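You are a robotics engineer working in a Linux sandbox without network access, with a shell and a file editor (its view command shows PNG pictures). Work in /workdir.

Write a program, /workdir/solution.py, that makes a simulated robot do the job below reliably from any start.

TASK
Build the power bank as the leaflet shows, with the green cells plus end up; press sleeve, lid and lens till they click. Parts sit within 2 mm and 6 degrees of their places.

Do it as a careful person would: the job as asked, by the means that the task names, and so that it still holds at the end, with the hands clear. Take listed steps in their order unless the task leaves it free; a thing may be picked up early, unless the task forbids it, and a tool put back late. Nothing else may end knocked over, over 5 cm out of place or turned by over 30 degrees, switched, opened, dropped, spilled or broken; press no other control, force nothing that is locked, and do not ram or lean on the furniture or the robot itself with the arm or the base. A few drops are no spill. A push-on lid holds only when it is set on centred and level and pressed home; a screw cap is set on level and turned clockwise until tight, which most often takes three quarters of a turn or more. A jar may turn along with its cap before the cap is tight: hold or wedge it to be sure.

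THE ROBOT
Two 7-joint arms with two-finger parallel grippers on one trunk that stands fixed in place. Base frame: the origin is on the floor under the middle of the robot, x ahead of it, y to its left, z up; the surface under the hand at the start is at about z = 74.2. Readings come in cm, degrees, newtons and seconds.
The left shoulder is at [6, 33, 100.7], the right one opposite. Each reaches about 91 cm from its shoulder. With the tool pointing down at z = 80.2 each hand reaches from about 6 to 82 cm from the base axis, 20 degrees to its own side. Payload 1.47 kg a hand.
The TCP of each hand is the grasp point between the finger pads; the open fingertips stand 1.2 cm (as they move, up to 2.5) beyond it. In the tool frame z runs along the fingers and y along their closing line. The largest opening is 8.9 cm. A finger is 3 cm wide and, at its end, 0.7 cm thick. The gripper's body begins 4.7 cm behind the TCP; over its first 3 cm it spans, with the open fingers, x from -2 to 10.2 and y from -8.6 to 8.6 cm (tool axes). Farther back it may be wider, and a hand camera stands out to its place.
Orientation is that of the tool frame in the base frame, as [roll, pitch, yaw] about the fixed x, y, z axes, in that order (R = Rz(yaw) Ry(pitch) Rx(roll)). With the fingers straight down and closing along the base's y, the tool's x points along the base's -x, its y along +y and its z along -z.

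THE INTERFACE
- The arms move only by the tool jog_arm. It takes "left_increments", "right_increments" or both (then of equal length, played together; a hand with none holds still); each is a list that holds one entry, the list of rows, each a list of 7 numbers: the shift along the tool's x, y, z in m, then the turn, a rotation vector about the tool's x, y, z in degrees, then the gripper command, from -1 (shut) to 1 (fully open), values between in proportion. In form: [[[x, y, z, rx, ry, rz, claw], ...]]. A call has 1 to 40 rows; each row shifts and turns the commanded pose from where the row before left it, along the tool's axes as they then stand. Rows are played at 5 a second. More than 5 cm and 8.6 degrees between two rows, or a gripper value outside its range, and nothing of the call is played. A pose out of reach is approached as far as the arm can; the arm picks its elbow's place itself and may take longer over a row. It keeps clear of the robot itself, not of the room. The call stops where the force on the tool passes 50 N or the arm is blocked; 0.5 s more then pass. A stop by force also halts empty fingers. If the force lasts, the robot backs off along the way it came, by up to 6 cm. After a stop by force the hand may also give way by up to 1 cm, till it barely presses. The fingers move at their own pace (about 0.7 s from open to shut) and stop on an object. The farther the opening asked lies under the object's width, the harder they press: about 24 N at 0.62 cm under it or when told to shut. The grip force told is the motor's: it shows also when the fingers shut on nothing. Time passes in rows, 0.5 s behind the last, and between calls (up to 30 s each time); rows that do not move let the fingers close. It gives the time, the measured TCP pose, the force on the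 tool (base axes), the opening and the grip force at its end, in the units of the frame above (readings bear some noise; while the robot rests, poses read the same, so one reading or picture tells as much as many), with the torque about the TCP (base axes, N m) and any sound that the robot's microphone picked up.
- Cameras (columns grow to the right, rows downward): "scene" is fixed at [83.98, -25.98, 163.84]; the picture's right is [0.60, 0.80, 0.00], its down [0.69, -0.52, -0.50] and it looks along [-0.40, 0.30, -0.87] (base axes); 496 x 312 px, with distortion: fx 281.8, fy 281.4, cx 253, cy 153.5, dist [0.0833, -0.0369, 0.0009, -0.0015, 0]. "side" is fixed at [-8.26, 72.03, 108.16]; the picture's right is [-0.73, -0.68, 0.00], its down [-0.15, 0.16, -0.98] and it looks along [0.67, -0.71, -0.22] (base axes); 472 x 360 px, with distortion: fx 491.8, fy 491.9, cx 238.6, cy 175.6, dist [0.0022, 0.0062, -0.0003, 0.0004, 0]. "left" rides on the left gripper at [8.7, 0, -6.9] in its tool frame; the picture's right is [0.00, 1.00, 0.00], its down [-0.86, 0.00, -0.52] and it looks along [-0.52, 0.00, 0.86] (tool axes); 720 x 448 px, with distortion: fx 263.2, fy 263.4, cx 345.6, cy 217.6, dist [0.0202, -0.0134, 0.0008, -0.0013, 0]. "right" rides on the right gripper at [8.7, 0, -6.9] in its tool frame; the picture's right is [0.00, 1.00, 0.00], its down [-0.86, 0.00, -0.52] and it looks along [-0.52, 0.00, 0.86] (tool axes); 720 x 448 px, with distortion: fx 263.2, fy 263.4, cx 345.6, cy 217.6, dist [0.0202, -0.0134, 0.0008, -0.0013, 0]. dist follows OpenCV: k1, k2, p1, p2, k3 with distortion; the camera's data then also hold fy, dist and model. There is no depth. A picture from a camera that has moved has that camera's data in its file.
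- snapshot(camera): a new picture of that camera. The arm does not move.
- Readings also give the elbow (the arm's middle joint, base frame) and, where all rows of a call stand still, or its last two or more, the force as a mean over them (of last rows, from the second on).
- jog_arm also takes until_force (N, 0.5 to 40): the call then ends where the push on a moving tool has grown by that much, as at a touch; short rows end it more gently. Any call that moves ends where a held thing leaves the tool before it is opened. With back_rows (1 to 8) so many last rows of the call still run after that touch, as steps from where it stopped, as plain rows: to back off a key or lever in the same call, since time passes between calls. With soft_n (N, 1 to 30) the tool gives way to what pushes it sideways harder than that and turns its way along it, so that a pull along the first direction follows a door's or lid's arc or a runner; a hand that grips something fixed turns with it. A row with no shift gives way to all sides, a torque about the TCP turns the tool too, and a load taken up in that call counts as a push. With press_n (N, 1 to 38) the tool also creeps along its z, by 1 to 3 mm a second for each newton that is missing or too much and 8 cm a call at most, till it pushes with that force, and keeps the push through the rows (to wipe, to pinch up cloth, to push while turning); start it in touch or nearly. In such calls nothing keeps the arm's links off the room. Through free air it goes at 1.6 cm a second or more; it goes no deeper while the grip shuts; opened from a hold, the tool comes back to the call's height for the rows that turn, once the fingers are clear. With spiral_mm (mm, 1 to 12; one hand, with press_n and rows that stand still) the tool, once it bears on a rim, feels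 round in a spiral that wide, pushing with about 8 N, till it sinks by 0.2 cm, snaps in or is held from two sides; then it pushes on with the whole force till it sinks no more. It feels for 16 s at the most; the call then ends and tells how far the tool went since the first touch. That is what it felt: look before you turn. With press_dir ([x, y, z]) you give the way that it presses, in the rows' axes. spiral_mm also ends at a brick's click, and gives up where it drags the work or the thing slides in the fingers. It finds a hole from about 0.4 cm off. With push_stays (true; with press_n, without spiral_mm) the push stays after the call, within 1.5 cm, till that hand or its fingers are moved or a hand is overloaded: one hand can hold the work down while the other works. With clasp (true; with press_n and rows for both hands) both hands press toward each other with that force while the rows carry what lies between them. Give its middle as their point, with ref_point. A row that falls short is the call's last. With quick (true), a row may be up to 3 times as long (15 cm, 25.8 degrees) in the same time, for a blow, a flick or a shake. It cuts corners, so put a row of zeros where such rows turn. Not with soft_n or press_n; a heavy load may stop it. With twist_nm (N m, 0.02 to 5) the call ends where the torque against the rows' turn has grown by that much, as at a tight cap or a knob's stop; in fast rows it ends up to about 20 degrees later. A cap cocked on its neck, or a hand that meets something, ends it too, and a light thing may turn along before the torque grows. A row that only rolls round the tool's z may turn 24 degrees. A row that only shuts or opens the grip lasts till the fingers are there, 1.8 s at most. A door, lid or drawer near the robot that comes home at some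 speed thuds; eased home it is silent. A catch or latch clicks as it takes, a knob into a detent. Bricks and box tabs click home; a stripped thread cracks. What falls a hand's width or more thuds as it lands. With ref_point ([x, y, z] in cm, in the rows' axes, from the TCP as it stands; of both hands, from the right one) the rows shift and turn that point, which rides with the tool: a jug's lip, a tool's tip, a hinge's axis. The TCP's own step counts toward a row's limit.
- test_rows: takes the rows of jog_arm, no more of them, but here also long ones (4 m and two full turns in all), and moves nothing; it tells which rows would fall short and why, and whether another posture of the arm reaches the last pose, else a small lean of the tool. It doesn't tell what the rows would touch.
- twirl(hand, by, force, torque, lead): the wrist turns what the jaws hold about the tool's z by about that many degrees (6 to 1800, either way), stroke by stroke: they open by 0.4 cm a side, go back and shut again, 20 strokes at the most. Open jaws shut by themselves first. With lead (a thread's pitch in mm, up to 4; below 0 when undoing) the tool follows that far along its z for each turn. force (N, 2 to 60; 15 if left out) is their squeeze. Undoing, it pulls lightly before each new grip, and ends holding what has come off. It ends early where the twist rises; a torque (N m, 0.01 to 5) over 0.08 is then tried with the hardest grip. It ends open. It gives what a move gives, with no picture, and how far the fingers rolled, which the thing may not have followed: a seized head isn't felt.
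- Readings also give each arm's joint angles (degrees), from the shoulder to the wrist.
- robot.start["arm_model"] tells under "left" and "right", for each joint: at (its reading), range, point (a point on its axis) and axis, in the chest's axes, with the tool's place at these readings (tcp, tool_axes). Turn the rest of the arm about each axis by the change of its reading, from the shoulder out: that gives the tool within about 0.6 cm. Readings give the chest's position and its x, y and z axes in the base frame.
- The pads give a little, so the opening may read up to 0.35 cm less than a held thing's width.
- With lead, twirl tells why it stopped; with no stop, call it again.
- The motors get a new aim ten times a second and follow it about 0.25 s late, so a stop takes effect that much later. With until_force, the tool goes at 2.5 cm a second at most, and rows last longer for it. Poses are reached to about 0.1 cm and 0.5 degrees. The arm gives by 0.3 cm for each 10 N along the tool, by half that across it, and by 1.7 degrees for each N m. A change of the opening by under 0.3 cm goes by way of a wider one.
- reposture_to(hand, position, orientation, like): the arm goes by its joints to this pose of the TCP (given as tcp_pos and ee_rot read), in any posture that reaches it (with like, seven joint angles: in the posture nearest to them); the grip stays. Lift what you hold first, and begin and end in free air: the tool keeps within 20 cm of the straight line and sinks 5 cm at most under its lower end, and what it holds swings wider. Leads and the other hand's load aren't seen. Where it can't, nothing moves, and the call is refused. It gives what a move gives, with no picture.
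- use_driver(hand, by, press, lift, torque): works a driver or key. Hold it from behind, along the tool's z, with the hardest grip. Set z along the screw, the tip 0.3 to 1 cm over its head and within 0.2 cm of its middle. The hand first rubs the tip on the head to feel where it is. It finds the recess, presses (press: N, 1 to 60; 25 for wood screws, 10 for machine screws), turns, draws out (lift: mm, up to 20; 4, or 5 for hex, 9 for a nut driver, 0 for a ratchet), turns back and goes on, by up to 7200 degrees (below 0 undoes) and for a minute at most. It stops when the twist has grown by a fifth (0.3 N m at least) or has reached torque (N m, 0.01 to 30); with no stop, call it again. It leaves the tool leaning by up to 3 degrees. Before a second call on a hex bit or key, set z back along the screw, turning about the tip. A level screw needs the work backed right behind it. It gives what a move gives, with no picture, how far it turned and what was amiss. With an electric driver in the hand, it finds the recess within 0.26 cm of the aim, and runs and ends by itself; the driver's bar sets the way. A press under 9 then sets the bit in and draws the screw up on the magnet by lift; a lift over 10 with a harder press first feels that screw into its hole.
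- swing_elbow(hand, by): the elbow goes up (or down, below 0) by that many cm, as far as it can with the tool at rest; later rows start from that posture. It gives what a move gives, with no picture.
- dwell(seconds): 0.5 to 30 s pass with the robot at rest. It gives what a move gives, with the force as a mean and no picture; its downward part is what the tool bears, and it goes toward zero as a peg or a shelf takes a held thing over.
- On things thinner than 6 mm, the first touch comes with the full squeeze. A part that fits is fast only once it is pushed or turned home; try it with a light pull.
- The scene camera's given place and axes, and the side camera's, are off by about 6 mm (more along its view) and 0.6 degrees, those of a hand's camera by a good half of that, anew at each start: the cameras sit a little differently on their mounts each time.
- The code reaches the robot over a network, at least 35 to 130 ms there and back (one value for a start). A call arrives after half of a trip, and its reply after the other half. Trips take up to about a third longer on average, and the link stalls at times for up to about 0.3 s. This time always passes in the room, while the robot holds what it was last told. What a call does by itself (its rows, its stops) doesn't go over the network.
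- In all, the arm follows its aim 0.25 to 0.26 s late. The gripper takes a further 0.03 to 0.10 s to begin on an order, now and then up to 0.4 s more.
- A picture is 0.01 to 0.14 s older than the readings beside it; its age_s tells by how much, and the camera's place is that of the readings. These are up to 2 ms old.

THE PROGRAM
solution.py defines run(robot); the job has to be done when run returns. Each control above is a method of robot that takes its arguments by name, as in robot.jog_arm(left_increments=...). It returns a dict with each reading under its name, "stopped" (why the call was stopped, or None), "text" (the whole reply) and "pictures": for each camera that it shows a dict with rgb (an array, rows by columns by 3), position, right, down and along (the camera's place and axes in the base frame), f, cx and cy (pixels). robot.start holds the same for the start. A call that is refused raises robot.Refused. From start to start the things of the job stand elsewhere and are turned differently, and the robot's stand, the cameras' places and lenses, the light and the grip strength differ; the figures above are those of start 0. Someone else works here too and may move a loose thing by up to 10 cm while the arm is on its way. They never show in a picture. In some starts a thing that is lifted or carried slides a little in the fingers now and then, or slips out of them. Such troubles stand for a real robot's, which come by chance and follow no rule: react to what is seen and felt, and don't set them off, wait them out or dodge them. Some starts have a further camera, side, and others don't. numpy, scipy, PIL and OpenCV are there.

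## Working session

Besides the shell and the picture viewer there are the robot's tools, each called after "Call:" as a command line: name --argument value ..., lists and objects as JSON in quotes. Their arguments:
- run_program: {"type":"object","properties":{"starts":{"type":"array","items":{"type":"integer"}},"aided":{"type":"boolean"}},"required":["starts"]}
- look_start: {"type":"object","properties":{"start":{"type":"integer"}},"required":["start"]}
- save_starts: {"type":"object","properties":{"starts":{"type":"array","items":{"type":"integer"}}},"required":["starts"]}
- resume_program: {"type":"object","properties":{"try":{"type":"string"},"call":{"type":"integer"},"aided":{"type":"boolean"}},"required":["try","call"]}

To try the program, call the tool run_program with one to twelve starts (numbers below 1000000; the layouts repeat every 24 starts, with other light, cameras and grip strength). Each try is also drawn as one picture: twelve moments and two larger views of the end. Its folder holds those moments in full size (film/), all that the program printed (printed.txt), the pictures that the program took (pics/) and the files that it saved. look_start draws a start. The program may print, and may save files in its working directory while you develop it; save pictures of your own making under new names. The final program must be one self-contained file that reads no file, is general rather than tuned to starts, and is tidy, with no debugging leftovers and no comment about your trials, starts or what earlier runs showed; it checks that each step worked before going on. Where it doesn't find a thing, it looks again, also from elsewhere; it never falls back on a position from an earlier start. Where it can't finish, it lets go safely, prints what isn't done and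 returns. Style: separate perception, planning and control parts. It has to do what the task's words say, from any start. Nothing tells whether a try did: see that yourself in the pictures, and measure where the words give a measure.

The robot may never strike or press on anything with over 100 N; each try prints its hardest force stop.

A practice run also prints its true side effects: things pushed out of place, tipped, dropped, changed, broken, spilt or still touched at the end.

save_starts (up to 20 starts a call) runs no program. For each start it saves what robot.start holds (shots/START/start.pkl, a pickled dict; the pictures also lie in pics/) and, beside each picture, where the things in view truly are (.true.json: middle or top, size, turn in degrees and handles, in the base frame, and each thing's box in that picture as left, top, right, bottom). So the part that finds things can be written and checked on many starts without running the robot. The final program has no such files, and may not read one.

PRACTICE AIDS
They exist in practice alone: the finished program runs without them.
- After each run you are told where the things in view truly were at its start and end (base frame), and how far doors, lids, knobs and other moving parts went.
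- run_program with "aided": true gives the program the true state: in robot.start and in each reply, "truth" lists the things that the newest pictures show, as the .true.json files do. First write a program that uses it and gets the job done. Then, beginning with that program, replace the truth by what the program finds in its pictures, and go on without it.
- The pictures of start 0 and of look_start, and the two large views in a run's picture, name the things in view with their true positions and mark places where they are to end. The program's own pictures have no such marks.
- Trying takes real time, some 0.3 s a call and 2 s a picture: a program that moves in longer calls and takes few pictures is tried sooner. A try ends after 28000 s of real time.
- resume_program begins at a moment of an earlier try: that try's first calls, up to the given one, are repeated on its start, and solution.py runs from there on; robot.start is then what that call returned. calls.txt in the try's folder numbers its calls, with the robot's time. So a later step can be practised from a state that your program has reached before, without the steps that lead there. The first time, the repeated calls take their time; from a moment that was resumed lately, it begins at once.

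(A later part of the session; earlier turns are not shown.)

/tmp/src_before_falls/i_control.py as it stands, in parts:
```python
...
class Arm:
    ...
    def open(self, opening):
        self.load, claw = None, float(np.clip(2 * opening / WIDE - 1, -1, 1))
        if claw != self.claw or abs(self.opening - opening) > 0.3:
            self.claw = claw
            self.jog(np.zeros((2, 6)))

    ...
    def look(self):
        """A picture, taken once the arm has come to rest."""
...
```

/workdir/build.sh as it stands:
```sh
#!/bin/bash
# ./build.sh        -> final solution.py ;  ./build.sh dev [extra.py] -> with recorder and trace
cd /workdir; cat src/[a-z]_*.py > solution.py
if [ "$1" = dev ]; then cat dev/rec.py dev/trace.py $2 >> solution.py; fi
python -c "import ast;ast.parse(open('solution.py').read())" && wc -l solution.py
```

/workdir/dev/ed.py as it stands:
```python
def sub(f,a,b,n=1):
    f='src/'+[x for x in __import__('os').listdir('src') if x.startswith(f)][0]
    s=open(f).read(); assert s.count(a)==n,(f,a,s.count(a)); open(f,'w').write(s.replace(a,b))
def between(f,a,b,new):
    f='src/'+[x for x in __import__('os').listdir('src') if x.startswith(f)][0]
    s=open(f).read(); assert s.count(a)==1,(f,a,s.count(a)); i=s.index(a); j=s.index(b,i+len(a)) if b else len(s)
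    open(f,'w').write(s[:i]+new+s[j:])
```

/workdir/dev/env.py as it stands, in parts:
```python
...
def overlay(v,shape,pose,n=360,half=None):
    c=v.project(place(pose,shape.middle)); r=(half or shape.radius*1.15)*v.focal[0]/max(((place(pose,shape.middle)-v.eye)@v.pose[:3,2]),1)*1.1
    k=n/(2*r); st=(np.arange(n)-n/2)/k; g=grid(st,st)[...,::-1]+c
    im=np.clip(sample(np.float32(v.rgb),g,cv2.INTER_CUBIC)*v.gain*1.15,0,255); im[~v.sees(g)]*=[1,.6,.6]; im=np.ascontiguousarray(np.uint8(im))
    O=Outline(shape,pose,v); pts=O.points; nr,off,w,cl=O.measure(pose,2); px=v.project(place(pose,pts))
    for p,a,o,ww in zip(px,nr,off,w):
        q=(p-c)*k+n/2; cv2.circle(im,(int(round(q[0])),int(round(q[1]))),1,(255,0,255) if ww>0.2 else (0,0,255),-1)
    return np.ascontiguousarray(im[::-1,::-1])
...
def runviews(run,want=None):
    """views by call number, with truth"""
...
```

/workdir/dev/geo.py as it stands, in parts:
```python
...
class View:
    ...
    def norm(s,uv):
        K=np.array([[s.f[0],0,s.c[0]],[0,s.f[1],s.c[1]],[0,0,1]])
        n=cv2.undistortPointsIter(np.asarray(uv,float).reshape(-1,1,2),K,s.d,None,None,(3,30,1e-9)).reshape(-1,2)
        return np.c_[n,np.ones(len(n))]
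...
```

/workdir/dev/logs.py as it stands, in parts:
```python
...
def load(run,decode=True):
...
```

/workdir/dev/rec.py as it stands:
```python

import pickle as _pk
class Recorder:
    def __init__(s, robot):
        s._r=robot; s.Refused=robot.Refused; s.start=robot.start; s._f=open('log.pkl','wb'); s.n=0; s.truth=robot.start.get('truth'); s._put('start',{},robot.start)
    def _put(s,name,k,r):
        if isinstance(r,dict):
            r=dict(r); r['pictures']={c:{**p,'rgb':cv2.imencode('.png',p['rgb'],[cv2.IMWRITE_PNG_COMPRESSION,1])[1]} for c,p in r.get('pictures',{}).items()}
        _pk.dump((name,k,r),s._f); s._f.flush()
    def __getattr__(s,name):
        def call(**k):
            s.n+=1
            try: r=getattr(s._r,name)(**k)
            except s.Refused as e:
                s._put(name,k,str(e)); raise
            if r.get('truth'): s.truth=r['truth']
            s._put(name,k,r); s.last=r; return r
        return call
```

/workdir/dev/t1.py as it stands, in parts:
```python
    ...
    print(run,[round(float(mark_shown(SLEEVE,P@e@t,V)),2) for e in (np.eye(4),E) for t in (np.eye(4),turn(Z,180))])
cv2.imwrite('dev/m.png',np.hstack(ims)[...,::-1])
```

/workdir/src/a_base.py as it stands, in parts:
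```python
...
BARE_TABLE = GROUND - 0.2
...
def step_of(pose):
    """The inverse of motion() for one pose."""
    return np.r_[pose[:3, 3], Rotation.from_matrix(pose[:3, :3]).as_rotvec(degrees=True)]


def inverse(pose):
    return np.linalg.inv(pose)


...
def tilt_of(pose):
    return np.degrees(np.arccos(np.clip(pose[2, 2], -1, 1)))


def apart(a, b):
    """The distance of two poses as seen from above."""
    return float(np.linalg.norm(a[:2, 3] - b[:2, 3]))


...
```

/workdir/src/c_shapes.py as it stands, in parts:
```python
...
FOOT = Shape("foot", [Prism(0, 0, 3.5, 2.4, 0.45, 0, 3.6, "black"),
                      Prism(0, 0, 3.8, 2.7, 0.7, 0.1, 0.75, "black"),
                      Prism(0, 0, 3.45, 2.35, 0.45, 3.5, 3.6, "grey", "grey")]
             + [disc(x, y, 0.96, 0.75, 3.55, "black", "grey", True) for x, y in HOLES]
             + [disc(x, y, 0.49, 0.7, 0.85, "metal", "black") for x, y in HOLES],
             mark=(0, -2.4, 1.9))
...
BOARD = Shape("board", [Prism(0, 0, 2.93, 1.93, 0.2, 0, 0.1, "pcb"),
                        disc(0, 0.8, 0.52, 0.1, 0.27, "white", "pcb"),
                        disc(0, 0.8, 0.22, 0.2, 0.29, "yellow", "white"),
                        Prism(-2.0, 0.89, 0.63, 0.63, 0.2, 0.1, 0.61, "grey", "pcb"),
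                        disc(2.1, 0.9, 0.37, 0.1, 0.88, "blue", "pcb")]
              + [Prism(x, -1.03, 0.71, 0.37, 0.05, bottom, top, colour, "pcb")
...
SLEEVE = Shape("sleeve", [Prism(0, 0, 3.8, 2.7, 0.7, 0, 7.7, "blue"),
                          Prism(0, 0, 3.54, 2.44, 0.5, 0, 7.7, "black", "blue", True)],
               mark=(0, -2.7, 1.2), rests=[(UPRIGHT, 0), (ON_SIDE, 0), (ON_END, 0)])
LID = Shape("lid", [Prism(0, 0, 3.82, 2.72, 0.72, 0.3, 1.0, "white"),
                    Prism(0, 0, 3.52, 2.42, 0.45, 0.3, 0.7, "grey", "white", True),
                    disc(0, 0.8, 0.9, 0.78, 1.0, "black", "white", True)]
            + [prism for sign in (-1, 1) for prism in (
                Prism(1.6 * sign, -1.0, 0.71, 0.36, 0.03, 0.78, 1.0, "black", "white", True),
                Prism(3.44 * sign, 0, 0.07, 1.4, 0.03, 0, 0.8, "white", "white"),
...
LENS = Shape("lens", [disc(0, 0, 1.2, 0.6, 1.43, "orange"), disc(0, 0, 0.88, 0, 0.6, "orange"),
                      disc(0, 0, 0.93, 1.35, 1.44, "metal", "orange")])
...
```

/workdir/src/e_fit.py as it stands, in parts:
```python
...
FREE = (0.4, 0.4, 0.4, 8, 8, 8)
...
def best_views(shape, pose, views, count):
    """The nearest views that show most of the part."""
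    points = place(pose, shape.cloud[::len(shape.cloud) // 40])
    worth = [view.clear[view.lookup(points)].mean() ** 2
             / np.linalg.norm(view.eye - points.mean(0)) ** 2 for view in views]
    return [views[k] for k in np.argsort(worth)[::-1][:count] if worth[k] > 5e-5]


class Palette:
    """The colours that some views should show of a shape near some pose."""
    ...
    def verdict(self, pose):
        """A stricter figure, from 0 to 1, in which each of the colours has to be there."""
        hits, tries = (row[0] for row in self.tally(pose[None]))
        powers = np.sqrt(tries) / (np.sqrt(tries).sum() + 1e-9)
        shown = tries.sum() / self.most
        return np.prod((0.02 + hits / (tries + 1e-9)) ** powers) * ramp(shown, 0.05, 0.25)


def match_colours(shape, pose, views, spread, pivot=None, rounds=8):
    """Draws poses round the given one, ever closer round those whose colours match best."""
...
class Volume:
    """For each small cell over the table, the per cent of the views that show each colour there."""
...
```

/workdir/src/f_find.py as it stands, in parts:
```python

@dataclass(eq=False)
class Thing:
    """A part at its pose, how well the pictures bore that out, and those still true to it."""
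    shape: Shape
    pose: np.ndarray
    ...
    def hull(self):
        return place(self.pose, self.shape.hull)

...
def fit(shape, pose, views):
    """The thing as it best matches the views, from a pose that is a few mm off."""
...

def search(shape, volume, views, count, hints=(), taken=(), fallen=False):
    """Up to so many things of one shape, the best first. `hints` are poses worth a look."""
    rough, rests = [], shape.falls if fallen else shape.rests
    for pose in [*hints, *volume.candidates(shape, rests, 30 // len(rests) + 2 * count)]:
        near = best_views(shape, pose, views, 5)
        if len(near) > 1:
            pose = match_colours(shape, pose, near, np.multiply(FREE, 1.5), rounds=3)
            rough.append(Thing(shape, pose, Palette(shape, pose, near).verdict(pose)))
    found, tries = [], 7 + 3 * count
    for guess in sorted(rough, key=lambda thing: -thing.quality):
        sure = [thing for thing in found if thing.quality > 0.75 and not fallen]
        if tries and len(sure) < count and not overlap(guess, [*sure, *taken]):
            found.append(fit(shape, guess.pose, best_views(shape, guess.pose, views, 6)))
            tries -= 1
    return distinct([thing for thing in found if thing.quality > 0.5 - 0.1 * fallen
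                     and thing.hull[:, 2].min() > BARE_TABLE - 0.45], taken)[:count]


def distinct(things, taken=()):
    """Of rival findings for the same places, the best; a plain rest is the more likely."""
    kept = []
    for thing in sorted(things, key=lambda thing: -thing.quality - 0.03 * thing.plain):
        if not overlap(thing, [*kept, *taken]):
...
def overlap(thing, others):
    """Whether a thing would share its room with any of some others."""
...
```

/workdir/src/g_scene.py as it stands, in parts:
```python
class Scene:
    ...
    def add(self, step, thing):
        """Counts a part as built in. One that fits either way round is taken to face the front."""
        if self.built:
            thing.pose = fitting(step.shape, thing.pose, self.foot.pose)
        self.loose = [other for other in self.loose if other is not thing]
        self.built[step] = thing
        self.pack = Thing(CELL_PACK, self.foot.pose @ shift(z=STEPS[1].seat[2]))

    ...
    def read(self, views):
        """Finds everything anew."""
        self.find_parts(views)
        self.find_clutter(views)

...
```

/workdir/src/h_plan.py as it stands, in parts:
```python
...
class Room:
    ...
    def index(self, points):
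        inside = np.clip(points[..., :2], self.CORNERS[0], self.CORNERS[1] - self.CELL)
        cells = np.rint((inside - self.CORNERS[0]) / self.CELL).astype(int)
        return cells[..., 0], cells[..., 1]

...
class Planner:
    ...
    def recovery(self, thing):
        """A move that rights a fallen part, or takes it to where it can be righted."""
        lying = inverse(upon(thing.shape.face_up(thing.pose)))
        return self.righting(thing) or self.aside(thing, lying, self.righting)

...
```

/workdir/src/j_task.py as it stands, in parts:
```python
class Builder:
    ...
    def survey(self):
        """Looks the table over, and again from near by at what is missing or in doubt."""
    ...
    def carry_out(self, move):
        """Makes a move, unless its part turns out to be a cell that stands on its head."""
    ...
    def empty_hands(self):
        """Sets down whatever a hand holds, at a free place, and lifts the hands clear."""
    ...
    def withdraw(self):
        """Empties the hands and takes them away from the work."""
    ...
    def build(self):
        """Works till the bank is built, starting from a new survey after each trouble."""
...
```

```bash
cd /workdir && cat src/i_control.py; cat dev/t_fall.py; cat dev/env.py; cat dev/f.sh dev/sum.sh; cat dev/trace.py; cat dev/x_tumble.py
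```

```text
# ======================================================================================
# Control
# ======================================================================================


class Trouble(Exception):
    """Something is not as it should be; the table needs a new look."""


class Refusal(Trouble):
    """The robot has refused a call, and nothing has moved."""


@dataclass
class Load:
    """The part in a hand, its pose in the tool frame, and the width that the grip read."""
    thing: Thing
    grasp: Grasp
    pose: np.ndarray
    width: float

    @property
    def points(self):
        return np.vstack([self.grasp.fingers, place(self.pose, self.thing.shape.cloud[::5])])


class Ear:
    """Counts the catches that have clicked home, less those that have popped open again."""

    def __init__(self):
        self.catches = 0

    def listen(self, reply):
        heard = str(reply.get("heard"))
        self.catches += heard.count("snap") + heard.count("click") - heard.count("pop")


class Arm:
    """One arm with its hand and camera. Each call renews its readings and checks its load."""

    def __init__(self, robot, side, ear):
        self.robot, self.side, self.ear = robot, side, ear
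        self.claw, self.load = 1.0, None
        self.mount, self.gain = np.zeros(6), None
        self.read(robot.start)

    def read(self, reply):
        position, angles, joints, self.opening, force = (
            reply[f"{self.side}_{name}"]
            for name in ("tcp_pos", "ee_rot", "joint angles", "gripper_width", "force"))
        self.pose = shift(*position)
        self.pose[:3, :3] = Rotation.from_euler("xyz", angles, degrees=True).as_matrix()
        self.joints, self.force = np.array(joints, float), np.array(force, float)

    @property
    def held(self):
        """Where the part in the hand is."""
        return self.pose @ self.load.pose

    def call(self, control, **arguments):
        """Works one of the robot's controls. Returns whether that was stopped."""
        try:
            reply = getattr(self.robot, control)(**arguments)
        except self.robot.Refused as refusal:
            raise Refusal(f"{control} was refused ({refusal})") from refusal
        self.read(reply)
        self.ear.listen(reply)
        if self.load and self.opening < self.load.width - 0.35:
            lost, self.load = self.load.thing, None
            raise Trouble(f"the {lost.shape.name} has left the fingers")
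        return bool(reply["stopped"])

    def jog(self, steps, **options):
        rows = [[*map(float, step[:3] / 100), *map(float, step[3:]), self.claw] for step in steps]
        return any(self.call("jog_arm", **{self.side + "_increments": [rows[k:k + 40]]}, **options)
                   for k in range(0, len(rows), 40))

    def glide(self, goal, stride=3.0, **options):
        """Goes straight to a tool pose in rows of some length. Returns whether it was stopped."""
        whole = step_of(inverse(self.pose) @ goal)
        count = int(max(np.linalg.norm(whole[:3]) / stride, np.linalg.norm(whole[3:]) / 6)) + 1
        poses = motion(np.linspace(0, 1, count + 1)[:, None] * whole)
        return self.jog([step_of(inverse(a) @ b) for a, b in zip(poses, poses[1:])], **options)

    def go(self, goal, stride=3.0):
        """Goes straight to a tool pose where nothing should be in the way."""
        if self.glide(goal, stride) or np.linalg.norm(self.pose[:3, 3] - goal[:3, 3]) > 1:
            raise Trouble("the hand did not get where it was sent")

    def level_with(self, goal):
        """A tool pose, moved to the height at which the hand is."""
        return shift(z=self.pose[2, 3] - goal[2, 3]) @ goal

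    def align(self, goal, point, tolerance):
        """Brings a point of the tool frame over where it lies in a goal pose, on the level."""
        for round_ in range(3):
            miss = (place(goal, point) - place(self.pose, point)) * [1, 1, 0]
            askew = round_ == 0 and angle_between(goal, self.pose) > 0.4
            if not askew and np.linalg.norm(miss) < tolerance:
                return
            self.glide(self.level_with(goal) if askew else shift(*miss) @ self.pose, 1.0)

    def sink(self, depth, stride, touch):
        """Goes down by so much, or until the push has grown by `touch`. Returns whether it has."""
        return depth > 0.02 and self.glide(shift(z=-depth) @ self.pose, stride, until_force=touch)

    def feel(self, force):
        """Feels round on a rim till the part in the hand sinks in, and pushes it on."""
        self.jog(np.zeros((3, 6)), press_n=force, spiral_mm=3)

    def press(self, force):
        """Pushes on along the fingers with a force, giving way to the sides."""
        self.jog(np.zeros((10, 6)), press_n=force, soft_n=2)

    def fly(self, goal, joints):
        """Goes by the joints to a tool pose in free air."""
        angles = Rotation.from_matrix(goal[:3, :3]).as_euler("xyz", degrees=True)
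        if self.call("reposture_to", hand=self.side, position=goal[:3, 3].tolist(),
                     orientation=angles.tolist(), like=joints.tolist()):
            raise Trouble("the arm was stopped on its way")

    def open(self, opening):
        self.load, claw = None, float(np.clip(2 * opening / WIDE - 1, -1, 1))
        if claw != self.claw or abs(self.opening - opening) > 0.3:
            self.claw = claw
            self.jog(np.zeros((2, 6)))

    def shut(self):
        self.claw = -1.0
        self.jog(np.zeros((3, 6)))

    def look(self):
        """A picture, taken once the arm has come to rest."""
        self.call("dwell", seconds=0.5)
        reply = self.robot.snapshot(camera=self.side)
        self.ear.listen(reply)
        view = View(self.side, reply["pictures"][self.side], self.pose, self.opening, self.mount)
        if self.gain is not None:
            view.develop(self.gain)
        return view
"""python dev/t_fall.py run:from:to:shape ..."""
from env import *
import env
BY={s.name.split()[-1]:s for s in SH.values()}
for a in sys.argv[1:]:
    p=a.split(':'); L=load('runs/'+p[0],False); ks=[i for i,(n,k,r) in enumerate(L) if n=='snapshot' and int(p[1])<=i<=int(p[2])]; del L
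    V=list(runviews('runs/'+p[0],ks).values()); T=list({t['name']+str(round(t['centre'][0]))+str(round(t['centre'][1])):t for v in V for t in v.truth or []}.values())
    vol=Volume(V); shape=BY[p[3]]
    _d=distinct
    def distinct(things,taken=()):
        for t in sorted(things,key=lambda t:-t.quality)[:4]:
            e=err(shape,t.pose,T); print('    q%.2f'%t.quality,t.middle,'tilt %.0f'%tilt_of(t.pose),'' if e is None else 'err %s true tilt %d'%(e[1],e[0]['tilt']))
        return _d(things,taken)
    env.distinct=distinct
    for fallen in (False,True):
        t0=time.time(); print(a,len(V),'fallen',fallen); r=search(shape,vol,V,1,fallen=fallen); print('   %.0fs'%(time.time()-t0))
    distinct=_d
    if r: cv2.imwrite('dev/f_%s.png'%p[3],np.hstack([overlay(v,shape,r[0].pose,280) for v in r[0].views[:5]])[...,::-1])
import sys,time,pickle,glob; sys.path.insert(0,'dev')
from logs import *
exec(''.join(open(f).read() for f in sorted(glob.glob("src/[a-z]_*.py"))))
np.set_printoptions(precision=2,suppress=True,linewidth=170)
SH={'cell rack':RACK,'board':BOARD,'foot':FOOT,'sleeve':SLEEVE,'cap':CAP,'lid':LID,'lens':LENS,'green cell':CELL}
def tool_of(r,c):
    T=shift(*r[c+'_tcp_pos']); T[:3,:3]=Rotation.from_euler('xyz',r[c+'_ee_rot'],degrees=True).as_matrix(); return T
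def views(s):
    CAL=pickle.load(open('dev/cal.pkl','rb'))
    sh=shots(rundir(s)); V=[View(c,p,tool_of(r,c),r[c+'_gripper_width'],m) for (c,p,r,t),m in zip(sh,CAL[s])]
    g=balance(V[:20])
    for v in V[20:]: v.develop(g[v.side])
    return V,truth(sh)
def crop(v,P,half,n=200):
    d=unit(P-v.eye); a=unit(np.cross(d,Z+1e-3*X)); b=np.cross(d,a); st=np.linspace(-half,half,n); g=grid(st,st)
    return sample(v.rgb,v.project(P+g[...,1:]*a+g[...,:1]*b),cv2.INTER_CUBIC)
def overlay(v,shape,pose,n=360,half=None):
    c=v.project(place(pose,shape.middle)); r=(half or shape.radius*1.15)*v.focal[0]/max(((place(pose,shape.middle)-v.eye)@v.pose[:3,2]),1)*1.1
    k=n/(2*r); st=(np.arange(n)-n/2)/k; g=grid(st,st)[...,::-1]+c
    im=np.clip(sample(np.float32(v.rgb),g,cv2.INTER_CUBIC)*v.gain*1.15,0,255); im[~v.sees(g)]*=[1,.6,.6]; im=np.ascontiguousarray(np.uint8(im))
    O=Outline(shape,pose,v); pts=O.points; nr,off,w,cl=O.measure(pose,2); px=v.project(place(pose,pts))
    for p,a,o,ww in zip(px,nr,off,w):
        q=(p-c)*k+n/2; cv2.circle(im,(int(round(q[0])),int(round(q[1]))),1,(255,0,255) if ww>0.2 else (0,0,255),-1)
    return np.ascontiguousarray(im[::-1,::-1])
def err(shape,pose,T):
    c=place(pose,shape.middle); key=[k for k in SH if SH[k] is shape][0]
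    C=[t for t in T if key in t['name']]
    if not C: return None
    t=min(C,key=lambda t:np.linalg.norm(c-t['centre']))
    return t,c-t['centre'],0 if shape.round else wrap(yaw_of(pose)-t['yaw']),tilt_of(pose)-t['tilt']
def runviews(run,want=None):
    """views by call number, with truth"""
    L=load(run,False); last=L[0][2]; raw={}
    for i,(n,k,r) in enumerate(L):
        if not isinstance(r,dict): continue
        if n=='snapshot': raw[i]=(k['camera'],r['pictures'][k['camera']],last,r.get('truth'))
        elif 'left_tcp_pos' in r: last=r
    def mk(i,m=(0,)*6):
        c,p,r,t=raw[i]; p=dict(p); p['rgb']=cv2.imdecode(p['rgb'],1); v=View(c,p,tool_of(r,c),r[c+'_gripper_width'],m); v.truth=t; return v
    import os
    if not os.path.exists(run+'/cal.pkl'):
        V=[mk(i) for i in list(raw)[:20]]; pickle.dump((balance(V),calibrate(V)),open(run+'/cal.pkl','wb'))
    g,m=pickle.load(open(run+'/cal.pkl','rb')); out={}
    for i in want or raw:
        out[i]=mk(i,m[raw[i][0]]); out[i].develop(g[raw[i][0]])
    return out
def replay(run,a,b,upset=(),first=62):
    """scene and planner from the snapshots between two calls (nothing built)"""
    L=load('runs/'+run,False); st=L[0][2]; ks=[i for i,(n,k,r) in enumerate(L) if n=='snapshot' and a<=i<=b]; del L
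    V=list(runviews('runs/'+run,ks).values()); S=Scene(); S.upset=set(upset); S.read(V)
    chest=shift(*st['chest position']); chest[:3,:3]=np.transpose(st['chest axes'])
    return S,Planner(S,{h:Kinematics(st['arm_model'][h],chest) for h in SIDES}),V
def freeze(S): return S.mat,S.clutter,[(t.shape.name,t.pose,t.quality) for t in S.things],S.leaflet
def thaw(run,z):
    BY={s.name:s for s in SH.values()}
    with open('runs/'+run+'/log.pkl','rb') as f: st=pickle.load(f)[2]
    chest=shift(*st['chest position']); chest[:3,:3]=np.transpose(st['chest axes'])
    S=Scene(); S.mat,S.clutter,th,S.leaflet=z; th=[Thing(BY[n],p,q) for n,p,q in th]; S.racks,S.loose=th[:1],th[1:]
    return S,Planner(S,{h:Kinematics(st['arm_model'][h],chest) for h in SIDES})
def desc(T): return '(%.0f,%.0f y%.0f t%.0f)'%(T[0,3],T[1,3],wrap(yaw_of(T)+180),180-tilt_of(T))
#!/bin/bash
# account of the fallen parts in runs
for r in "$@"; do echo == $r; grep -E "MOVE [^g].* ~|TROUBLE [^r]|ODD|TUMB|DROP|NO OV|READ.*missing \['|HEARD (pop|thud)|PRESS|NOTSITS|END" $r/trace.txt | sed -E 's/cell[0-9.]+ ?//g; s/ cpu.*//; s/\] [a-z]+0\..*/]/; s/err\[[^]]*\] //; s/ o[0-9.]+$//' | awk '/ODD/{k=$3; v=$NF; sub(/.*\//,"",v); e=$NF; sub(/\/.*/,"",e); sub(/t/,"",e); v=v" "int(e/20+.5); if(last[k]==v || (last[k]=="" && v=="0 0"))next; last[k]=v} {print}' | cut -c1-110; done
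#!/bin/bash
# short account of runs
for r in "$@"; do echo "== $r"; grep -E "TROUBLE|HEARD.*pop|NOTSITS|READ|DROP|ODD|FEEL|PRESS|ENTER False|END| ~ " $r/trace.txt | cut -c1-170; done


# ---- dev trace ----
import time as _t, traceback as _tb
np.set_printoptions(precision=2, suppress=True, linewidth=200)
_log=[None]; _R=[None]; _t0=_t.time()
def T(*a):
    if _log[0] is None: _log[0]=open('trace.txt','w')
    print('#%d'%(_R[0].n if _R[0] else 0),*a,file=_log[0],flush=True)
_KEY={'foot':'foot','green cell':'green cell','cap':'cap','board':'board','sleeve':'sleeve','lid':'lid','lens':'lens','cells':'green cell'}
def _terr(shape,pose):
    tr=_R[0].truth
    if not tr or shape.name not in _KEY or shape is CELL_PACK: return ''
    c=place(pose,shape.middle); C=[t for t in tr if _KEY[shape.name] in t['name']]
    if not C: return 'notruth'
    t=min(C,key=lambda t:np.linalg.norm(c-t['centre'])); ey=wrap(yaw_of(pose)-t['yaw'])
    if shape is CAP: ey=wrap(2*ey)/2
    return 'err%s y%.1f t%.1f/%d'%(c-t['centre'],0 if shape.round else ey,tilt_of(pose),t['tilt'])
def _desc(P): return '(%.1f,%.1f,%.1f y%.0f t%.0f)'%(P[0,3],P[1,3],P[2,3],wrap(yaw_of(P)+180),180-tilt_of(P))
def _wrap(owner,name,after=None,before=None):
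    f=getattr(owner,name) if owner else globals()[name]
    def g(*a,**k):
        if before: before(*a,**k)
        r=f(*a,**k)
        if after: after(r,*a,**k)
        return r
    setattr(owner,name,g) if owner else globals().__setitem__(name,g)
_wrap(Builder,'carry_out',before=lambda s,m:T('MOVE',m.thing.shape.name,m.side,_desc(m.thing.pose@m.grasp.tool),'>' if m.step else '~',_desc(m.goal@m.grasp.tool),'c%.1f o%.1f cpu%.0f wall%.0f'%(m.cost,m.grasp.opening,_t.process_time(),_t.time()-_t0)))
_wrap(Scene,'read',after=lambda r,s,v:T('READ',len(v),'missing',[m.name for m in s.missing()],'built',len(s.built),'doubt',[m.shape.name for m in s.doubtful],' '.join('%s%.2f'%(t.shape.name[-4:],t.quality) for t in s.loose)))
_wrap(None,'remeasure',after=lambda r,t,v:T('  remeasure q%.2f'%r.quality,'d',r.middle-t.middle,_terr(t.shape,r.pose)))
_wrap(None,'seen_in_hand',after=lambda r,s,e,v,c:T('  inhand%s q%.2f'%('' if c else '0',r[1]),'d',r[0][:3,3]-e[:3,3],step_of(r[0]@inverse(e))[3:],_terr(s,v.tool@r[0])))
_inrem=[0]
_wrap(None,'follow',after=lambda r,t,v,*a:T('  follow',t.shape.name,'q%.2f'%r.quality,'d',r.middle-t.middle,'%.1f'%wrap(yaw_of(r.pose)-yaw_of(t.pose)),_terr(t.shape,r.pose)) if not any(f.name in('remeasure','read','find_again') for f in _tb.extract_stack()) else None)
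_wrap(Arm,'shut',after=lambda r,s:T('  shut',s.opening))
_wrap(Arm,'align',after=lambda r,s,g,p,t:T('  align miss',(place(g,p)-place(s.pose,p))[:2],'ang %.2f'%angle_between(g,s.pose)) if t<0.1 else None)
_wrap(Arm,'sink',before=lambda s,*a:setattr(s,'_z',s.pose.copy()),after=lambda r,s,d,st,t:T('  sink %.2f went %.2f'%(d,s._z[2,3]-s.pose[2,3]),'lat',(s.pose@(s.load.pose if s.load else np.eye(4))-s._z@(s.load.pose if s.load else np.eye(4)))[:2,3],'F',s.force,'STOP' if r else '','n%d'%s.ear.catches if s.ear.catches else ''))
_wrap(Arm,'feel',before=lambda s,*a:setattr(s,'_z',s.pose.copy()),after=lambda r,s,f:T('  FEEL went',(s.pose-s._z)[:3,3],'F',s.force,'n%d'%s.ear.catches if s.ear.catches else '',[l[:110] for l in _R[0].last['text'].split('\n') if l.startswith('stopped')]))
_wrap(Planner,'pressing',after=lambda r,s,st,o,*a:None if a else T('PRESS',st.shape.name))
_wrap(Scene,'sits',after=lambda r,s,st,t,*a:None if a else T('  SITS' if r else '  NOTSITS',st.shape.name,'q%.2f'%t.quality,place(inverse(s.seat(st)),t.middle)-st.shape.middle,_terr(t.shape,t.pose)))
_wrap(Builder,'enter',after=lambda r,s,a,st:T('  ENTER',r,'h %.2f'%s.height(a,st)))
_wrap(Trouble,'__init__',before=lambda s,*a:T('TROUBLE',*a))
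_wrap(Ear,'listen',after=lambda r,s,rep:rep.get('heard') and T('  HEARD',rep['heard']))
_wrap(Arm,'press',after=lambda r,s,f:T('  pressed',s.force,s.pose[:3,3]))
_run=run
def run(robot):
    _R[0]=robot=Recorder(robot)
    try: _run(robot)
    finally: T('END cpu%.0f wall%.0f mem%d'%(_t.process_time(),_t.time()-_t0,__import__('resource').getrusage(0).ru_maxrss//1024))

def run(robot):
    _R[0] = robot = Recorder(robot)
    b = Builder(robot)
    b.survey()
    survey, again = b.survey, b.find_again
    b.survey = lambda: None
    for shape in WHICH:
        t = [t for t in b.scene.loose if t.shape is shape][0]
        try:
            for k in range(2):
                tilt = tilt_of(t.pose)
                if tilt > 100: break
                bearings = [shape.face_up(t.pose * [1, 1, 0, 1])] if tilt > 45 else [Y, -Y, X, -X]
                leans = (180, 155) if tilt > 45 else (90,) if shape in (LENS, SLEEVE, FOOT) else (110, 102, 90)
                for lean, lift, bearing in itertools.product(leans, (0, .8), bearings):
                    up = np.cos(np.radians(lean)) * Z + np.sin(np.radians(lean)) * bearing
                    m = b.planner.aside(t, inverse(upon(up)), lift=lift, near=np.array([56., 14 * np.sign(t.pose[1, 3])]))
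                    if m: break
                else: T('NO OVERTURN', shape.name); break
                b.carry_out(m)
        except Trouble as e:
            print(e); b.empty_hands()
        b.scene.upset.add(shape)
        if tilt_of(t.pose) > 100: survey()
    T('TUMBLED')
    b.survey = survey
    b.build()
WHICH = [LID, LENS, SLEEVE, FOOT, BOARD]
_read = Scene.read
def _read2(s, v):
    _read(s, v)
    for t in s.loose:
        if t.shape is not CELL and (t.shape in s.upset or tilt_of(t.pose) > 3 or t.pose[2, 3] > GROUND + .3): T('  ODD', t.shape.name, 'q%.2f' % t.quality, t.middle, _terr(t.shape, t.pose))
Scene.read = _read2
```

```bash
cd /workdir && grep -n -i "force\|stopp" runs/032_start10/printed.txt | head -20; python - <<'E'
import sys; sys.path.insert(0,'dev')
from logs import *
L=load('runs/032_start10',False)
for i,(n,k,r) in enumerate(L):
    if isinstance(r,dict) and r.get('stopped') and 'until_force' not in k and 'press_n' not in k: print(i,n,r['stopped'][:150], r.get('left_force'), r.get('right_force'))
    elif isinstance(r,dict) and r.get('stopped') and '50' in str(r['stopped']): print(i,n,'UF',r['stopped'][:150])
E
```

```text
623 jog_arm stopped in row 8 (right hand): the held thing left the tool; the commanded pose is now the measured one [-0.5, -0.4, -0.2] [-0.3, 0.0, -0.5]
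790 jog_arm stopped in row 8 (right hand): the held thing left the tool; the commanded pose is now the measured one [-0.2, 0.7, -0.1] [-0.1, -0.1, 2.1]
1041 jog_arm stopped in row 8 (left hand): the held thing left the tool; the commanded pose is now the measured one [0.3, -0.1, 1.0] [-0.6, 0.5, 0.6]
1240 reposture_to stopped (right hand): the held thing left the tool; the commanded pose is now the measured one [-0.2, -0.4, 0.2] [-0.7, -0.6, 0.3]
2197 jog_arm stopped in row 1 (right hand): the force on the tool passed its limit at 50 N (the readings are from after the stop); the commanded pose is now the me [-0.8, 0.4, 0.8] [-2.5, 0.7, 2.8]
2608 jog_arm stopped in row 1 (right hand): the force on the tool passed its limit at 50 N (the readings are from after the stop); the commanded pose is now the me [0.2, 0.3, 0.2] [-0.3, -3.0, 6.8]
```

```bash
cd /workdir && grep -E "MOVE|TROUBLE|ODD lid|READ" runs/032_start10/trace.txt | sed -E 's/cell[0-9.]+ ?//g; s/ cpu.*//; s/\] [a-z]+0\..*/]/' | awk -F'[# ]' '$2>1500' | cut -c1-130 | head -50
```

```text
#1535 READ 20 missing [] built 8 doubt ['sleeve', 'lid', 'lens']
#1535   ODD lid q0.77 [47.65  9.76 76.93] err[-0.05 -0.04  0.03] y-0.2 t90.2/90
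#1573 READ 32 missing [] built 8 doubt ['sleeve', 'lid', 'lens']
#1573   ODD lid q0.56 [ 48.72 -20.08  74.72] err[  1.02 -29.88  -2.18] y-179.9 t179.7/90
#1573 MOVE board right (45.1,-13.6,77.6 y-149 t0) > (49.0,-3.3,85.2 y87 t0) c0.0 o1.6
#1610 MOVE sleeve right (65.1,-22.4,78.8 y-180 t65) ~ (62.7,-3.5,78.5 y-90 t25) c5.4 o8.9
#1698 READ 20 missing [] built 9 doubt ['sleeve', 'lid', 'lens']
#1698   ODD lid q0.61 [ 48.72 -20.01  75.04] err[  1.02 -29.81  -1.86] y-179.6 t172.9/90
#1735 READ 32 missing [] built 9 doubt ['sleeve', 'lid', 'lens']
#1735   ODD lid q0.57 [51.84 52.66 75.16] err[ 4.14 42.86 -1.74] y-87.7 t20.6/90
#1735 MOVE sleeve right (62.5,-6.3,78.9 y-90 t65) ~ (61.7,-2.6,80.1 y-60 t25) c6.1 o8.9
#1820 READ 20 missing [] built 9 doubt ['lid', 'lens']
#1820   ODD lid q0.77 [47.66  9.75 76.92] err[-0.04 -0.05  0.02] y-0.2 t90.2/90
#1846 READ 28 missing [] built 9 doubt ['lid', 'lens']
#1846   ODD lid q0.56 [ 48.71 -20.06  74.72] err[  1.01 -29.86  -2.18] y-180.0 t179.7/90
#1846 MOVE sleeve left (62.5,-4.4,81.2 y-150 t0) > (50.1,-3.4,82.0 y-93 t0) c1.2 o6.8
#1881 MOVE lid right (49.8,-20.1,76.7 y0 t55) ~ (45.7,-18.3,78.0 y90 t35) c9.3 o8.9
#1896 TROUBLE the fingers did not close on the lid as they should
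#1961 READ 20 missing [] built 10 doubt ['lid', 'lens']
#1961   ODD lid q0.76 [47.65  9.74 76.92] err[-0.05 -0.06  0.02] y-0.2 t90.2/90
#1987 READ 28 missing [] built 10 doubt ['lid', 'lens']
#1987   ODD lid q0.53 [ 48.41 -19.98  74.71] err[  0.71 -29.78  -2.19] y179.7 t179.7/90
#1987 MOVE lid right (49.5,-20.0,76.7 y-0 t55) ~ (46.7,-19.3,78.0 y90 t35) c24.3 o8.9
#2003 TROUBLE the fingers did not close on the lid as they should
#2067 READ 20 missing ['lid'] built 10 doubt ['lens']
#2159 READ 50 missing [] built 10 doubt ['lid', 'lens']
#2159   ODD lid q0.62 [ 48.05 -19.91  74.46] err[  0.35 -29.71  -2.44] y179.5 t0.6/90
#2184 READ 58 missing [] built 10 doubt ['lid', 'lens']
#2184   ODD lid q0.59 [ 48.31 -19.86  74.37] err[  0.61 -29.66  -2.53] y179.2 t0.4/90
#2184 MOVE lid right (48.3,-19.9,76.4 y-91 t0) > (50.2,-3.3,85.0 y87 t0) c1.3 o6.8
#2197 TROUBLE the fingers did not close on the lid as they should
#2261 READ 20 missing [] built 10 doubt ['lid', 'lens']
#2261   ODD lid q0.78 [47.65  9.74 76.93] err[-0.05 -0.06  0.03] y-0.2 t90.3/90
#2287 READ 28 missing [] built 10 doubt ['lid', 'lens']
#2287   ODD lid q0.57 [ 49.27 -19.81  74.76] err[  1.57 -29.61  -2.14] y179.6 t179.9/90
#2287 MOVE lid right (50.4,-19.8,76.8 y-0 t55) ~ (46.7,-19.3,78.0 y90 t35) c39.2 o8.9
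#2303 TROUBLE the fingers did not close on the lid as they should
#2368 READ 20 missing [] built 10 doubt ['lid', 'lens']
#2368   ODD lid q0.57 [ 49.24 -19.9   75.27] err[  1.54 -29.7   -1.63] y178.9 t163.4/90
#2393 READ 28 missing [] built 10 doubt ['lid', 'lens']
#2393   ODD lid q0.53 [ 49.16 -19.9   74.72] err[  1.46 -29.7   -2.18] y179.0 t175.0/90
#2393 MOVE lid right (50.4,-19.9,76.6 y-2 t60) ~ (46.7,-19.3,78.0 y90 t35) c54.0 o8.9
#2406 TROUBLE the fingers did not close on the lid as they should
#2471 READ 20 missing [] built 10 doubt ['lid', 'lens']
#2471   ODD lid q0.57 [ 48.91 -19.82  75.16] err[  1.21 -29.62  -1.74] y177.2 t167.0/90
#2496 READ 28 missing [] built 10 doubt ['lid', 'lens']
#2496   ODD lid q0.50 [ 48.86 -19.81  74.66] err[  1.16 -29.61  -2.24] y177.1 t179.8/90
#2496 MOVE lid right (50.0,-19.9,76.7 y-3 t55) ~ (46.7,-19.3,78.0 y90 t35) c68.9 o8.9
#2509 TROUBLE the fingers did not close on the lid as they should
#2573 READ 20 missing [] built 10 doubt ['lid', 'lens']
```

```bash
cd /workdir && python - <<'E'
import re,glob,collections
D=collections.defaultdict(list)
for f in glob.glob('runs/02[4-9]*/trace.txt'):
    for l in open(f):
        if ' READ ' in l:
            for n,q in re.findall(r'([a-z]+)(0\.\d\d)',l): D[n].append(float(q))
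import numpy as np
for n in D: print(n,len(D[n]),np.percentile(D[n],[0,2,10,50,90]).round(2))
F=collections.defaultdict(list)
for f in glob.glob('runs/03*/trace.txt'):
    for l in open(f):
        m=re.search(r'ODD (\w+) q([\d.]+) .*err\[([^\]]*)\].* t([\d.]+)/(\d+)',l)
        if m:
            e=np.linalg.norm([float(x) for x in m[3].split()]); ok=e<0.6 and abs(float(m[4])-float(m[5]))<15
            F[m[1],ok,int(m[5])//45].append(float(m[2]))
for k in sorted(F): print(k,len(F[k]),np.percentile(F[k],[0,10,50,100]).round(2))
E
```

```text
oard 95 [0.7  0.71 0.74 0.81 0.85]
foot 44 [0.52 0.55 0.85 0.91 0.94]
eeve 126 [0.88 0.88 0.89 0.92 0.95]
cap 57 [0.87 0.88 0.9  0.93 0.96]
lid 127 [0.81 0.83 0.85 0.92 0.95]
lens 127 [0.8  0.82 0.84 0.89 0.92]
cell 272 [0.5  0.73 0.81 0.88 0.95]
('board', True, 0) 44 [0.76 0.79 0.82 0.88]
('board', True, 3) 19 [0.51 0.52 0.61 0.8 ]
('cap', True, 0) 8 [0.94 0.95 0.95 0.95]
('cap', True, 2) 2 [0.66 0.67 0.69 0.72]
('cap', True, 4) 18 [0.94 0.94 0.95 0.97]
('foot', False, 1) 2 [0.63 0.63 0.64 0.66]
('foot', True, 0) 10 [0.9  0.9  0.92 0.94]
('foot', True, 2) 2 [0.79 0.79 0.8  0.82]
('foot', True, 4) 4 [0.72 0.72 0.74 0.76]
('lens', True, 0) 23 [0.8  0.81 0.9  0.95]
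('lens', True, 2) 82 [0.76 0.83 0.88 0.94]
('lid', np.False_, 2) 26 [0.5  0.53 0.57 0.63]
('lid', False, 3) 2 [0.77 0.78 0.82 0.86]
('lid', False, 4) 9 [0.76 0.77 0.86 0.92]
('lid', True, 0) 30 [0.91 0.91 0.92 0.96]
('lid', True, 2) 4 [0.76 0.76 0.77 0.78]
('lid', True, 3) 2 [0.79 0.8  0.82 0.85]
('lid', True, 4) 25 [0.82 0.89 0.93 0.96]
('sleeve', True, 0) 9 [0.92 0.92 0.95 0.97]
('sleeve', True, 2) 6 [0.85 0.86 0.86 0.9 ]
('sleeve', True, 4) 33 [0.89 0.9  0.92 0.96]
```

```bash
cd /workdir && cat > dev/t_hint.py <<'E'
from env import *
import env
run='runs/032_start10'
L=load(run,False); ks=[i for i,(n,k,r) in enumerate(L) if n=='snapshot' and 1897<=i<=1987]; del L
V=list(runviews(run,ks).values()); T=list({t['name']+str(round(t['centre'][0]))+str(round(t['centre'][1])):t for v in V for t in v.truth or []}.values())
r=search(LID,Volume(V[:20]),V[:20],1,fallen=True); print(r[0].quality,r[0].middle)
pose=r[0].pose
near=best_views(LID,pose,V,5); print([V.index(v) for v in near])
p2=match_colours(LID,pose,near,np.multiply(FREE,1.5),rounds=3); print(step_of(inverse(pose)@p2),Palette(LID,p2,near).verdict(p2),Palette(LID,pose,near).verdict(pose))
for p in (pose,p2):
    f=fit(LID,p,best_views(LID,p,V,6)); print(f.quality,f.middle,tilt_of(f.pose))
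cv2.imwrite('dev/m.png',np.hstack([overlay(v,LID,pose,240) for v in best_views(LID,pose,V,6)])[...,::-1])
for v in best_views(LID,pose,V,6): print(V.index(v), Palette(LID,pose,[v]).verdict(pose))
E
python dev/t_hint.py
```

```text
0.7631806657357463 [47.65  9.74 76.92]
[26, 25, 24, 27, 11]
[-0.13  0.45  0.03  0.29 -0.78  6.1 ] 0.7688514683734912 0.7654948079586279
0.7925163308342659 [47.65  9.78 76.91] 90.18598670746718
0.792516340879613 [47.65  9.78 76.91] 90.18578846678486
26 0.7380623246327501
25 0.9246657843597128
24 0.8613136920733542
27 0.468759044802022
11 0.8500319130683381
1 0.8926424018444936
```

```bash
cd /workdir && python - <<'E'
import sys; sys.path.insert(0,'dev')
from ed import *
between('f','def search(','def distinct(','''def search(shape, volume, views, count, hints=(), taken=(), fallen=False):
    """Up to so many things of one shape, the best first. `hints` are poses worth a look."""
    rests, guesses, found = shape.falls if fallen else shape.rests, [], []
    candidates = volume.candidates(shape, rests, 30 // len(rests) + 2 * count)
    for poses, credit in ((hints, 0.2), (candidates, 0.0)):
        for pose in poses:
            near = best_views(shape, pose, views, 5)
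            if len(near) > 1:
                pose = match_colours(shape, pose, near, np.multiply(FREE, 1.5), rounds=3)
                guesses.append(Thing(shape, pose, Palette(shape, pose, near).verdict(pose) + credit))
    for guess in sorted(guesses, key=lambda thing: -thing.quality):
        sure = [thing for thing in found if thing.quality > 0.75 and not fallen]
        if len(sure) == count or len(found) == 17 + 2 * count:
            break
        tried_here = sum(apart(thing.pose, guess.pose) < shape.radius for thing in found)
        if tried_here < 10 and not overlap(guess, [*sure, *taken]):
            found.append(fit(shape, guess.pose, best_views(shape, guess.pose, views, 6)))
    return distinct([thing for thing in found if thing.quality > LEAST_QUALITY.get(shape, 0.5)
                     and thing.hull[:, 2].min() > BARE_TABLE - 0.45], taken)[:count]


''')
sub('f','''

@dataclass(eq=False)
class Thing:''','''

# The board is hard to tell from the mat, while much that is white looks somewhat like the lid.
LEAST_QUALITY = {BOARD: 0.42, LID: 0.68, SLEEVE: 0.6, LENS: 0.6}


@dataclass(eq=False)
class Thing:''')
E
cat dev/ed.py; sed -n 1,12p src/f_find.py; grep -n "def search" -A22 src/f_find.py | tail -8; awk 'length>100{print FILENAME": "FNR}' src/*.py
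```

```text
def sub(f,a,b,n=1):
    f='src/'+[x for x in __import__('os').listdir('src') if x.startswith(f)][0]
    s=open(f).read(); assert s.count(a)==n,(f,a,s.count(a)); open(f,'w').write(s.replace(a,b))
def between(f,a,b,new):
    f='src/'+[x for x in __import__('os').listdir('src') if x.startswith(f)][0]
    s=open(f).read(); assert s.count(a)==1,(f,a,s.count(a)); i=s.index(a); j=s.index(b,i+len(a)) if b else len(s)
    open(f,'w').write(s[:i]+new+s[j:])


# The board is hard to tell from the mat, while much that is white looks somewhat like the lid.
LEAST_QUALITY = {BOARD: 0.42, LID: 0.68, SLEEVE: 0.6, LENS: 0.6}


@dataclass(eq=False)
class Thing:
    """A part at its pose, how well the pictures bore that out, and those still true to it."""
    shape: Shape
    pose: np.ndarray
    quality: float = 0.0
114-        if tried_here < 10 and not overlap(guess, [*sure, *taken]):
115-            found.append(fit(shape, guess.pose, best_views(shape, guess.pose, views, 6)))
116-    return distinct([thing for thing in found if thing.quality > LEAST_QUALITY.get(shape, 0.5)
117-                     and thing.hull[:, 2].min() > BARE_TABLE - 0.45], taken)[:count]
118-
119-
120-def distinct(things, taken=()):
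121-    """Of rival findings for the same places, the best; a plain rest is the more likely."""
src/f_find.py: 108
```

```bash
cd /workdir && python - <<'E'
import sys; sys.path.insert(0,'dev')
from ed import *
sub('f','''                guesses.append(Thing(shape, pose, Palette(shape, pose, near).verdict(pose) + credit))
''','''                verdict = Palette(shape, pose, near).verdict(pose)
                guesses.append(Thing(shape, pose, verdict + credit))
''')
s=open('dev/x_tumble.py').read()
s=s.replace("""                b.carry_out(m)
""","""                b.carry_out(m)
                if shape is LENS:
                    b.scene.upset.add(shape); survey(); t = [t for t in b.scene.loose if t.shape is shape][0]
""").replace("WHICH = [LID, LENS, SLEEVE, FOOT, BOARD]","WHICH = [LENS]").replace("        if tilt_of(t.pose) > 100: survey()\n","")
s=s.replace("    b.survey = survey\n    b.build()","""    b.survey = survey
    for k in range(5):
        t = [t for t in b.scene.loose if t.shape is LENS][0]
        if not t.fallen: break
        try: b.carry_out(b.planner.recovery(t))
        except Trouble as e: print(e); b.empty_hands(); survey()
    b.withdraw()""")
open('dev/x_lens.py','w').write(s)
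E
./build.sh dev dev/x_lens.py
```

```text
2523 solution.py
```

Call:
run_program --starts '[3,12]' --aided true

```text
start 3: the program ran to its end; ended at 1295 s after 743 calls; force stops 0; side effects: none; picture: runs/033_start3/film.png
truly, at the start (base frame, cm): power bank foot middle [63.4, 8.5, 76.0], turned -164.0 degrees; green cell middle [61.6, 40.1, 74.9], turned 110.0 degrees; green cell middle [50.8, 29.5, 77.4], turned 142.0 degrees; green cell middle [63.4, -9.4, 77.4], turned 102.0 degrees; green cell middle [70.7, 34.5, 77.4], turned -23.0 degrees; green cell middle [78.1, 14.5, 77.4], turned -124.0 degrees; green cell middle [75.3, -5.0, 77.4], turned -71.0 degrees; yellow contact cap middle [49.2, 3.0, 74.9], turned -58.0 degrees; green charger board middle [49.1, 15.3, 74.8], turned 143.0 degrees; blue sleeve middle [67.4, -3.1, 78.0], turned 2.0 degrees; white top lid middle [75.2, -12.1, 74.7], turned -78.0 degrees; orange torch lens middle [51.1, 23.4, 74.9], turned 14.0 degrees; rusty cell middle [59.1, 23.1, 77.9], turned -90.0 degrees; parts stand middle [53.5, -20.0, 74.8], turned -90.0 degrees; rusty cell middle [63.9, 27.9, 77.9], turned -90.0 degrees; cell rack middle [61.5, 25.5, 75.3], turned -90.0 degrees
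truly, at the end (base frame, cm): power bank foot middle [63.4, 8.5, 76.0], turned -164.0 degrees; green cell middle [61.6, 40.1, 74.9], turned 110.0 degrees; green cell middle [50.8, 29.5, 77.4], turned 142.0 degrees; green cell middle [63.4, -9.4, 77.4], turned 102.0 degrees; green cell middle [70.7, 34.5, 77.4], turned -23.0 degrees; green cell middle [78.1, 14.5, 77.4], turned -124.0 degrees; green cell middle [75.3, -5.0, 77.4], turned -71.0 degrees; yellow contact cap middle [49.2, 3.0, 74.9], turned -58.0 degrees; green charger board middle [49.1, 15.3, 74.8], turned 143.0 degrees; blue sleeve middle [67.4, -3.1, 78.0], turned 2.0 degrees; white top lid middle [75.2, -12.1, 74.7], turned -78.0 degrees; orange torch lens middle [49.6, -7.8, 74.9], turned -42.0 degrees; cross screwdriver middle [59.5, 45.0, 75.5], turned 1.0 degrees; rusty cell middle [59.1, 23.1, 77.9], turned -90.0 degrees; parts stand middle [53.5, -20.0, 74.8], turned -90.0 degrees; rusty cell middle [63.9, 27.9, 77.9], turned -90.0 degrees
the fingers did not close on the lens as they should
the fingers did not close on the lens as they should

start 12: the program ran to its end; ended at 472 s after 292 calls; force stops 0; side effects: none; picture: runs/033_start12/film.png
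truly, at the start (base frame, cm): power bank foot middle [54.0, -4.3, 76.0], turned -4.0 degrees; green cell middle [40.1, 31.7, 77.4], turned -135.0 degrees; green cell middle [35.7, 12.0, 77.4], turned 153.0 degrees; green cell middle [42.9, 16.9, 77.4], turned -58.0 degrees; green cell middle [66.1, 29.7, 77.4], turned -82.0 degrees; green cell middle [64.0, 19.1, 77.4], turned -144.0 degrees; green cell middle [60.1, 12.9, 77.4], turned -135.0 degrees; yellow contact cap middle [38.7, -1.3, 74.9], turned 173.0 degrees; green charger board middle [43.2, -29.3, 75.2], turned 4.0 degrees; blue sleeve middle [67.2, -1.1, 78.0], turned 82.0 degrees; white top lid middle [42.9, -14.8, 74.7], turned 172.0 degrees; orange torch lens middle [60.3, 3.5, 74.9], turned 61.0 degrees; rusty cell middle [49.1, 18.1, 77.9], turned -90.0 degrees; rusty cell middle [53.9, 22.9, 77.9], turned -90.0 degrees; parts stand middle [46.0, -25.1, 74.8], turned -108.0 degrees; cell rack middle [51.5, 20.5, 75.3], turned -90.0 degrees
truly, at the end (base frame, cm): power bank foot middle [54.0, -4.3, 76.0], turned -4.0 degrees; green cell middle [40.1, 31.7, 77.4], turned -135.0 degrees; green cell middle [35.7, 12.0, 77.4], turned 153.0 degrees; green cell middle [42.9, 16.9, 77.4], turned -58.0 degrees; green cell middle [66.1, 29.7, 77.4], turned -82.0 degrees; green cell middle [64.0, 19.1, 77.4], turned -144.0 degrees; green cell middle [60.1, 12.9, 77.4], turned -135.0 degrees; yellow contact cap middle [38.7, -1.3, 74.9], turned 173.0 degrees; green charger board middle [43.2, -29.3, 75.2], turned 4.0 degrees; blue sleeve middle [67.2, -1.1, 78.0], turned 82.0 degrees; white top lid middle [42.9, -14.8, 74.7], turned 172.0 degrees; orange torch lens middle [48.8, 4.8, 74.9], turned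 105.0 degrees; cross screwdriver middle [49.5, 40.0, 75.5], turned 0.0 degrees; parts stand middle [46.0, -25.1, 74.8], turned -108.0 degrees; blue face plate middle [49.5, 52.0, 74.6], turned 0.0 degrees; rusty cell middle [53.9, 22.9, 77.9], turned -90.0 degrees
```

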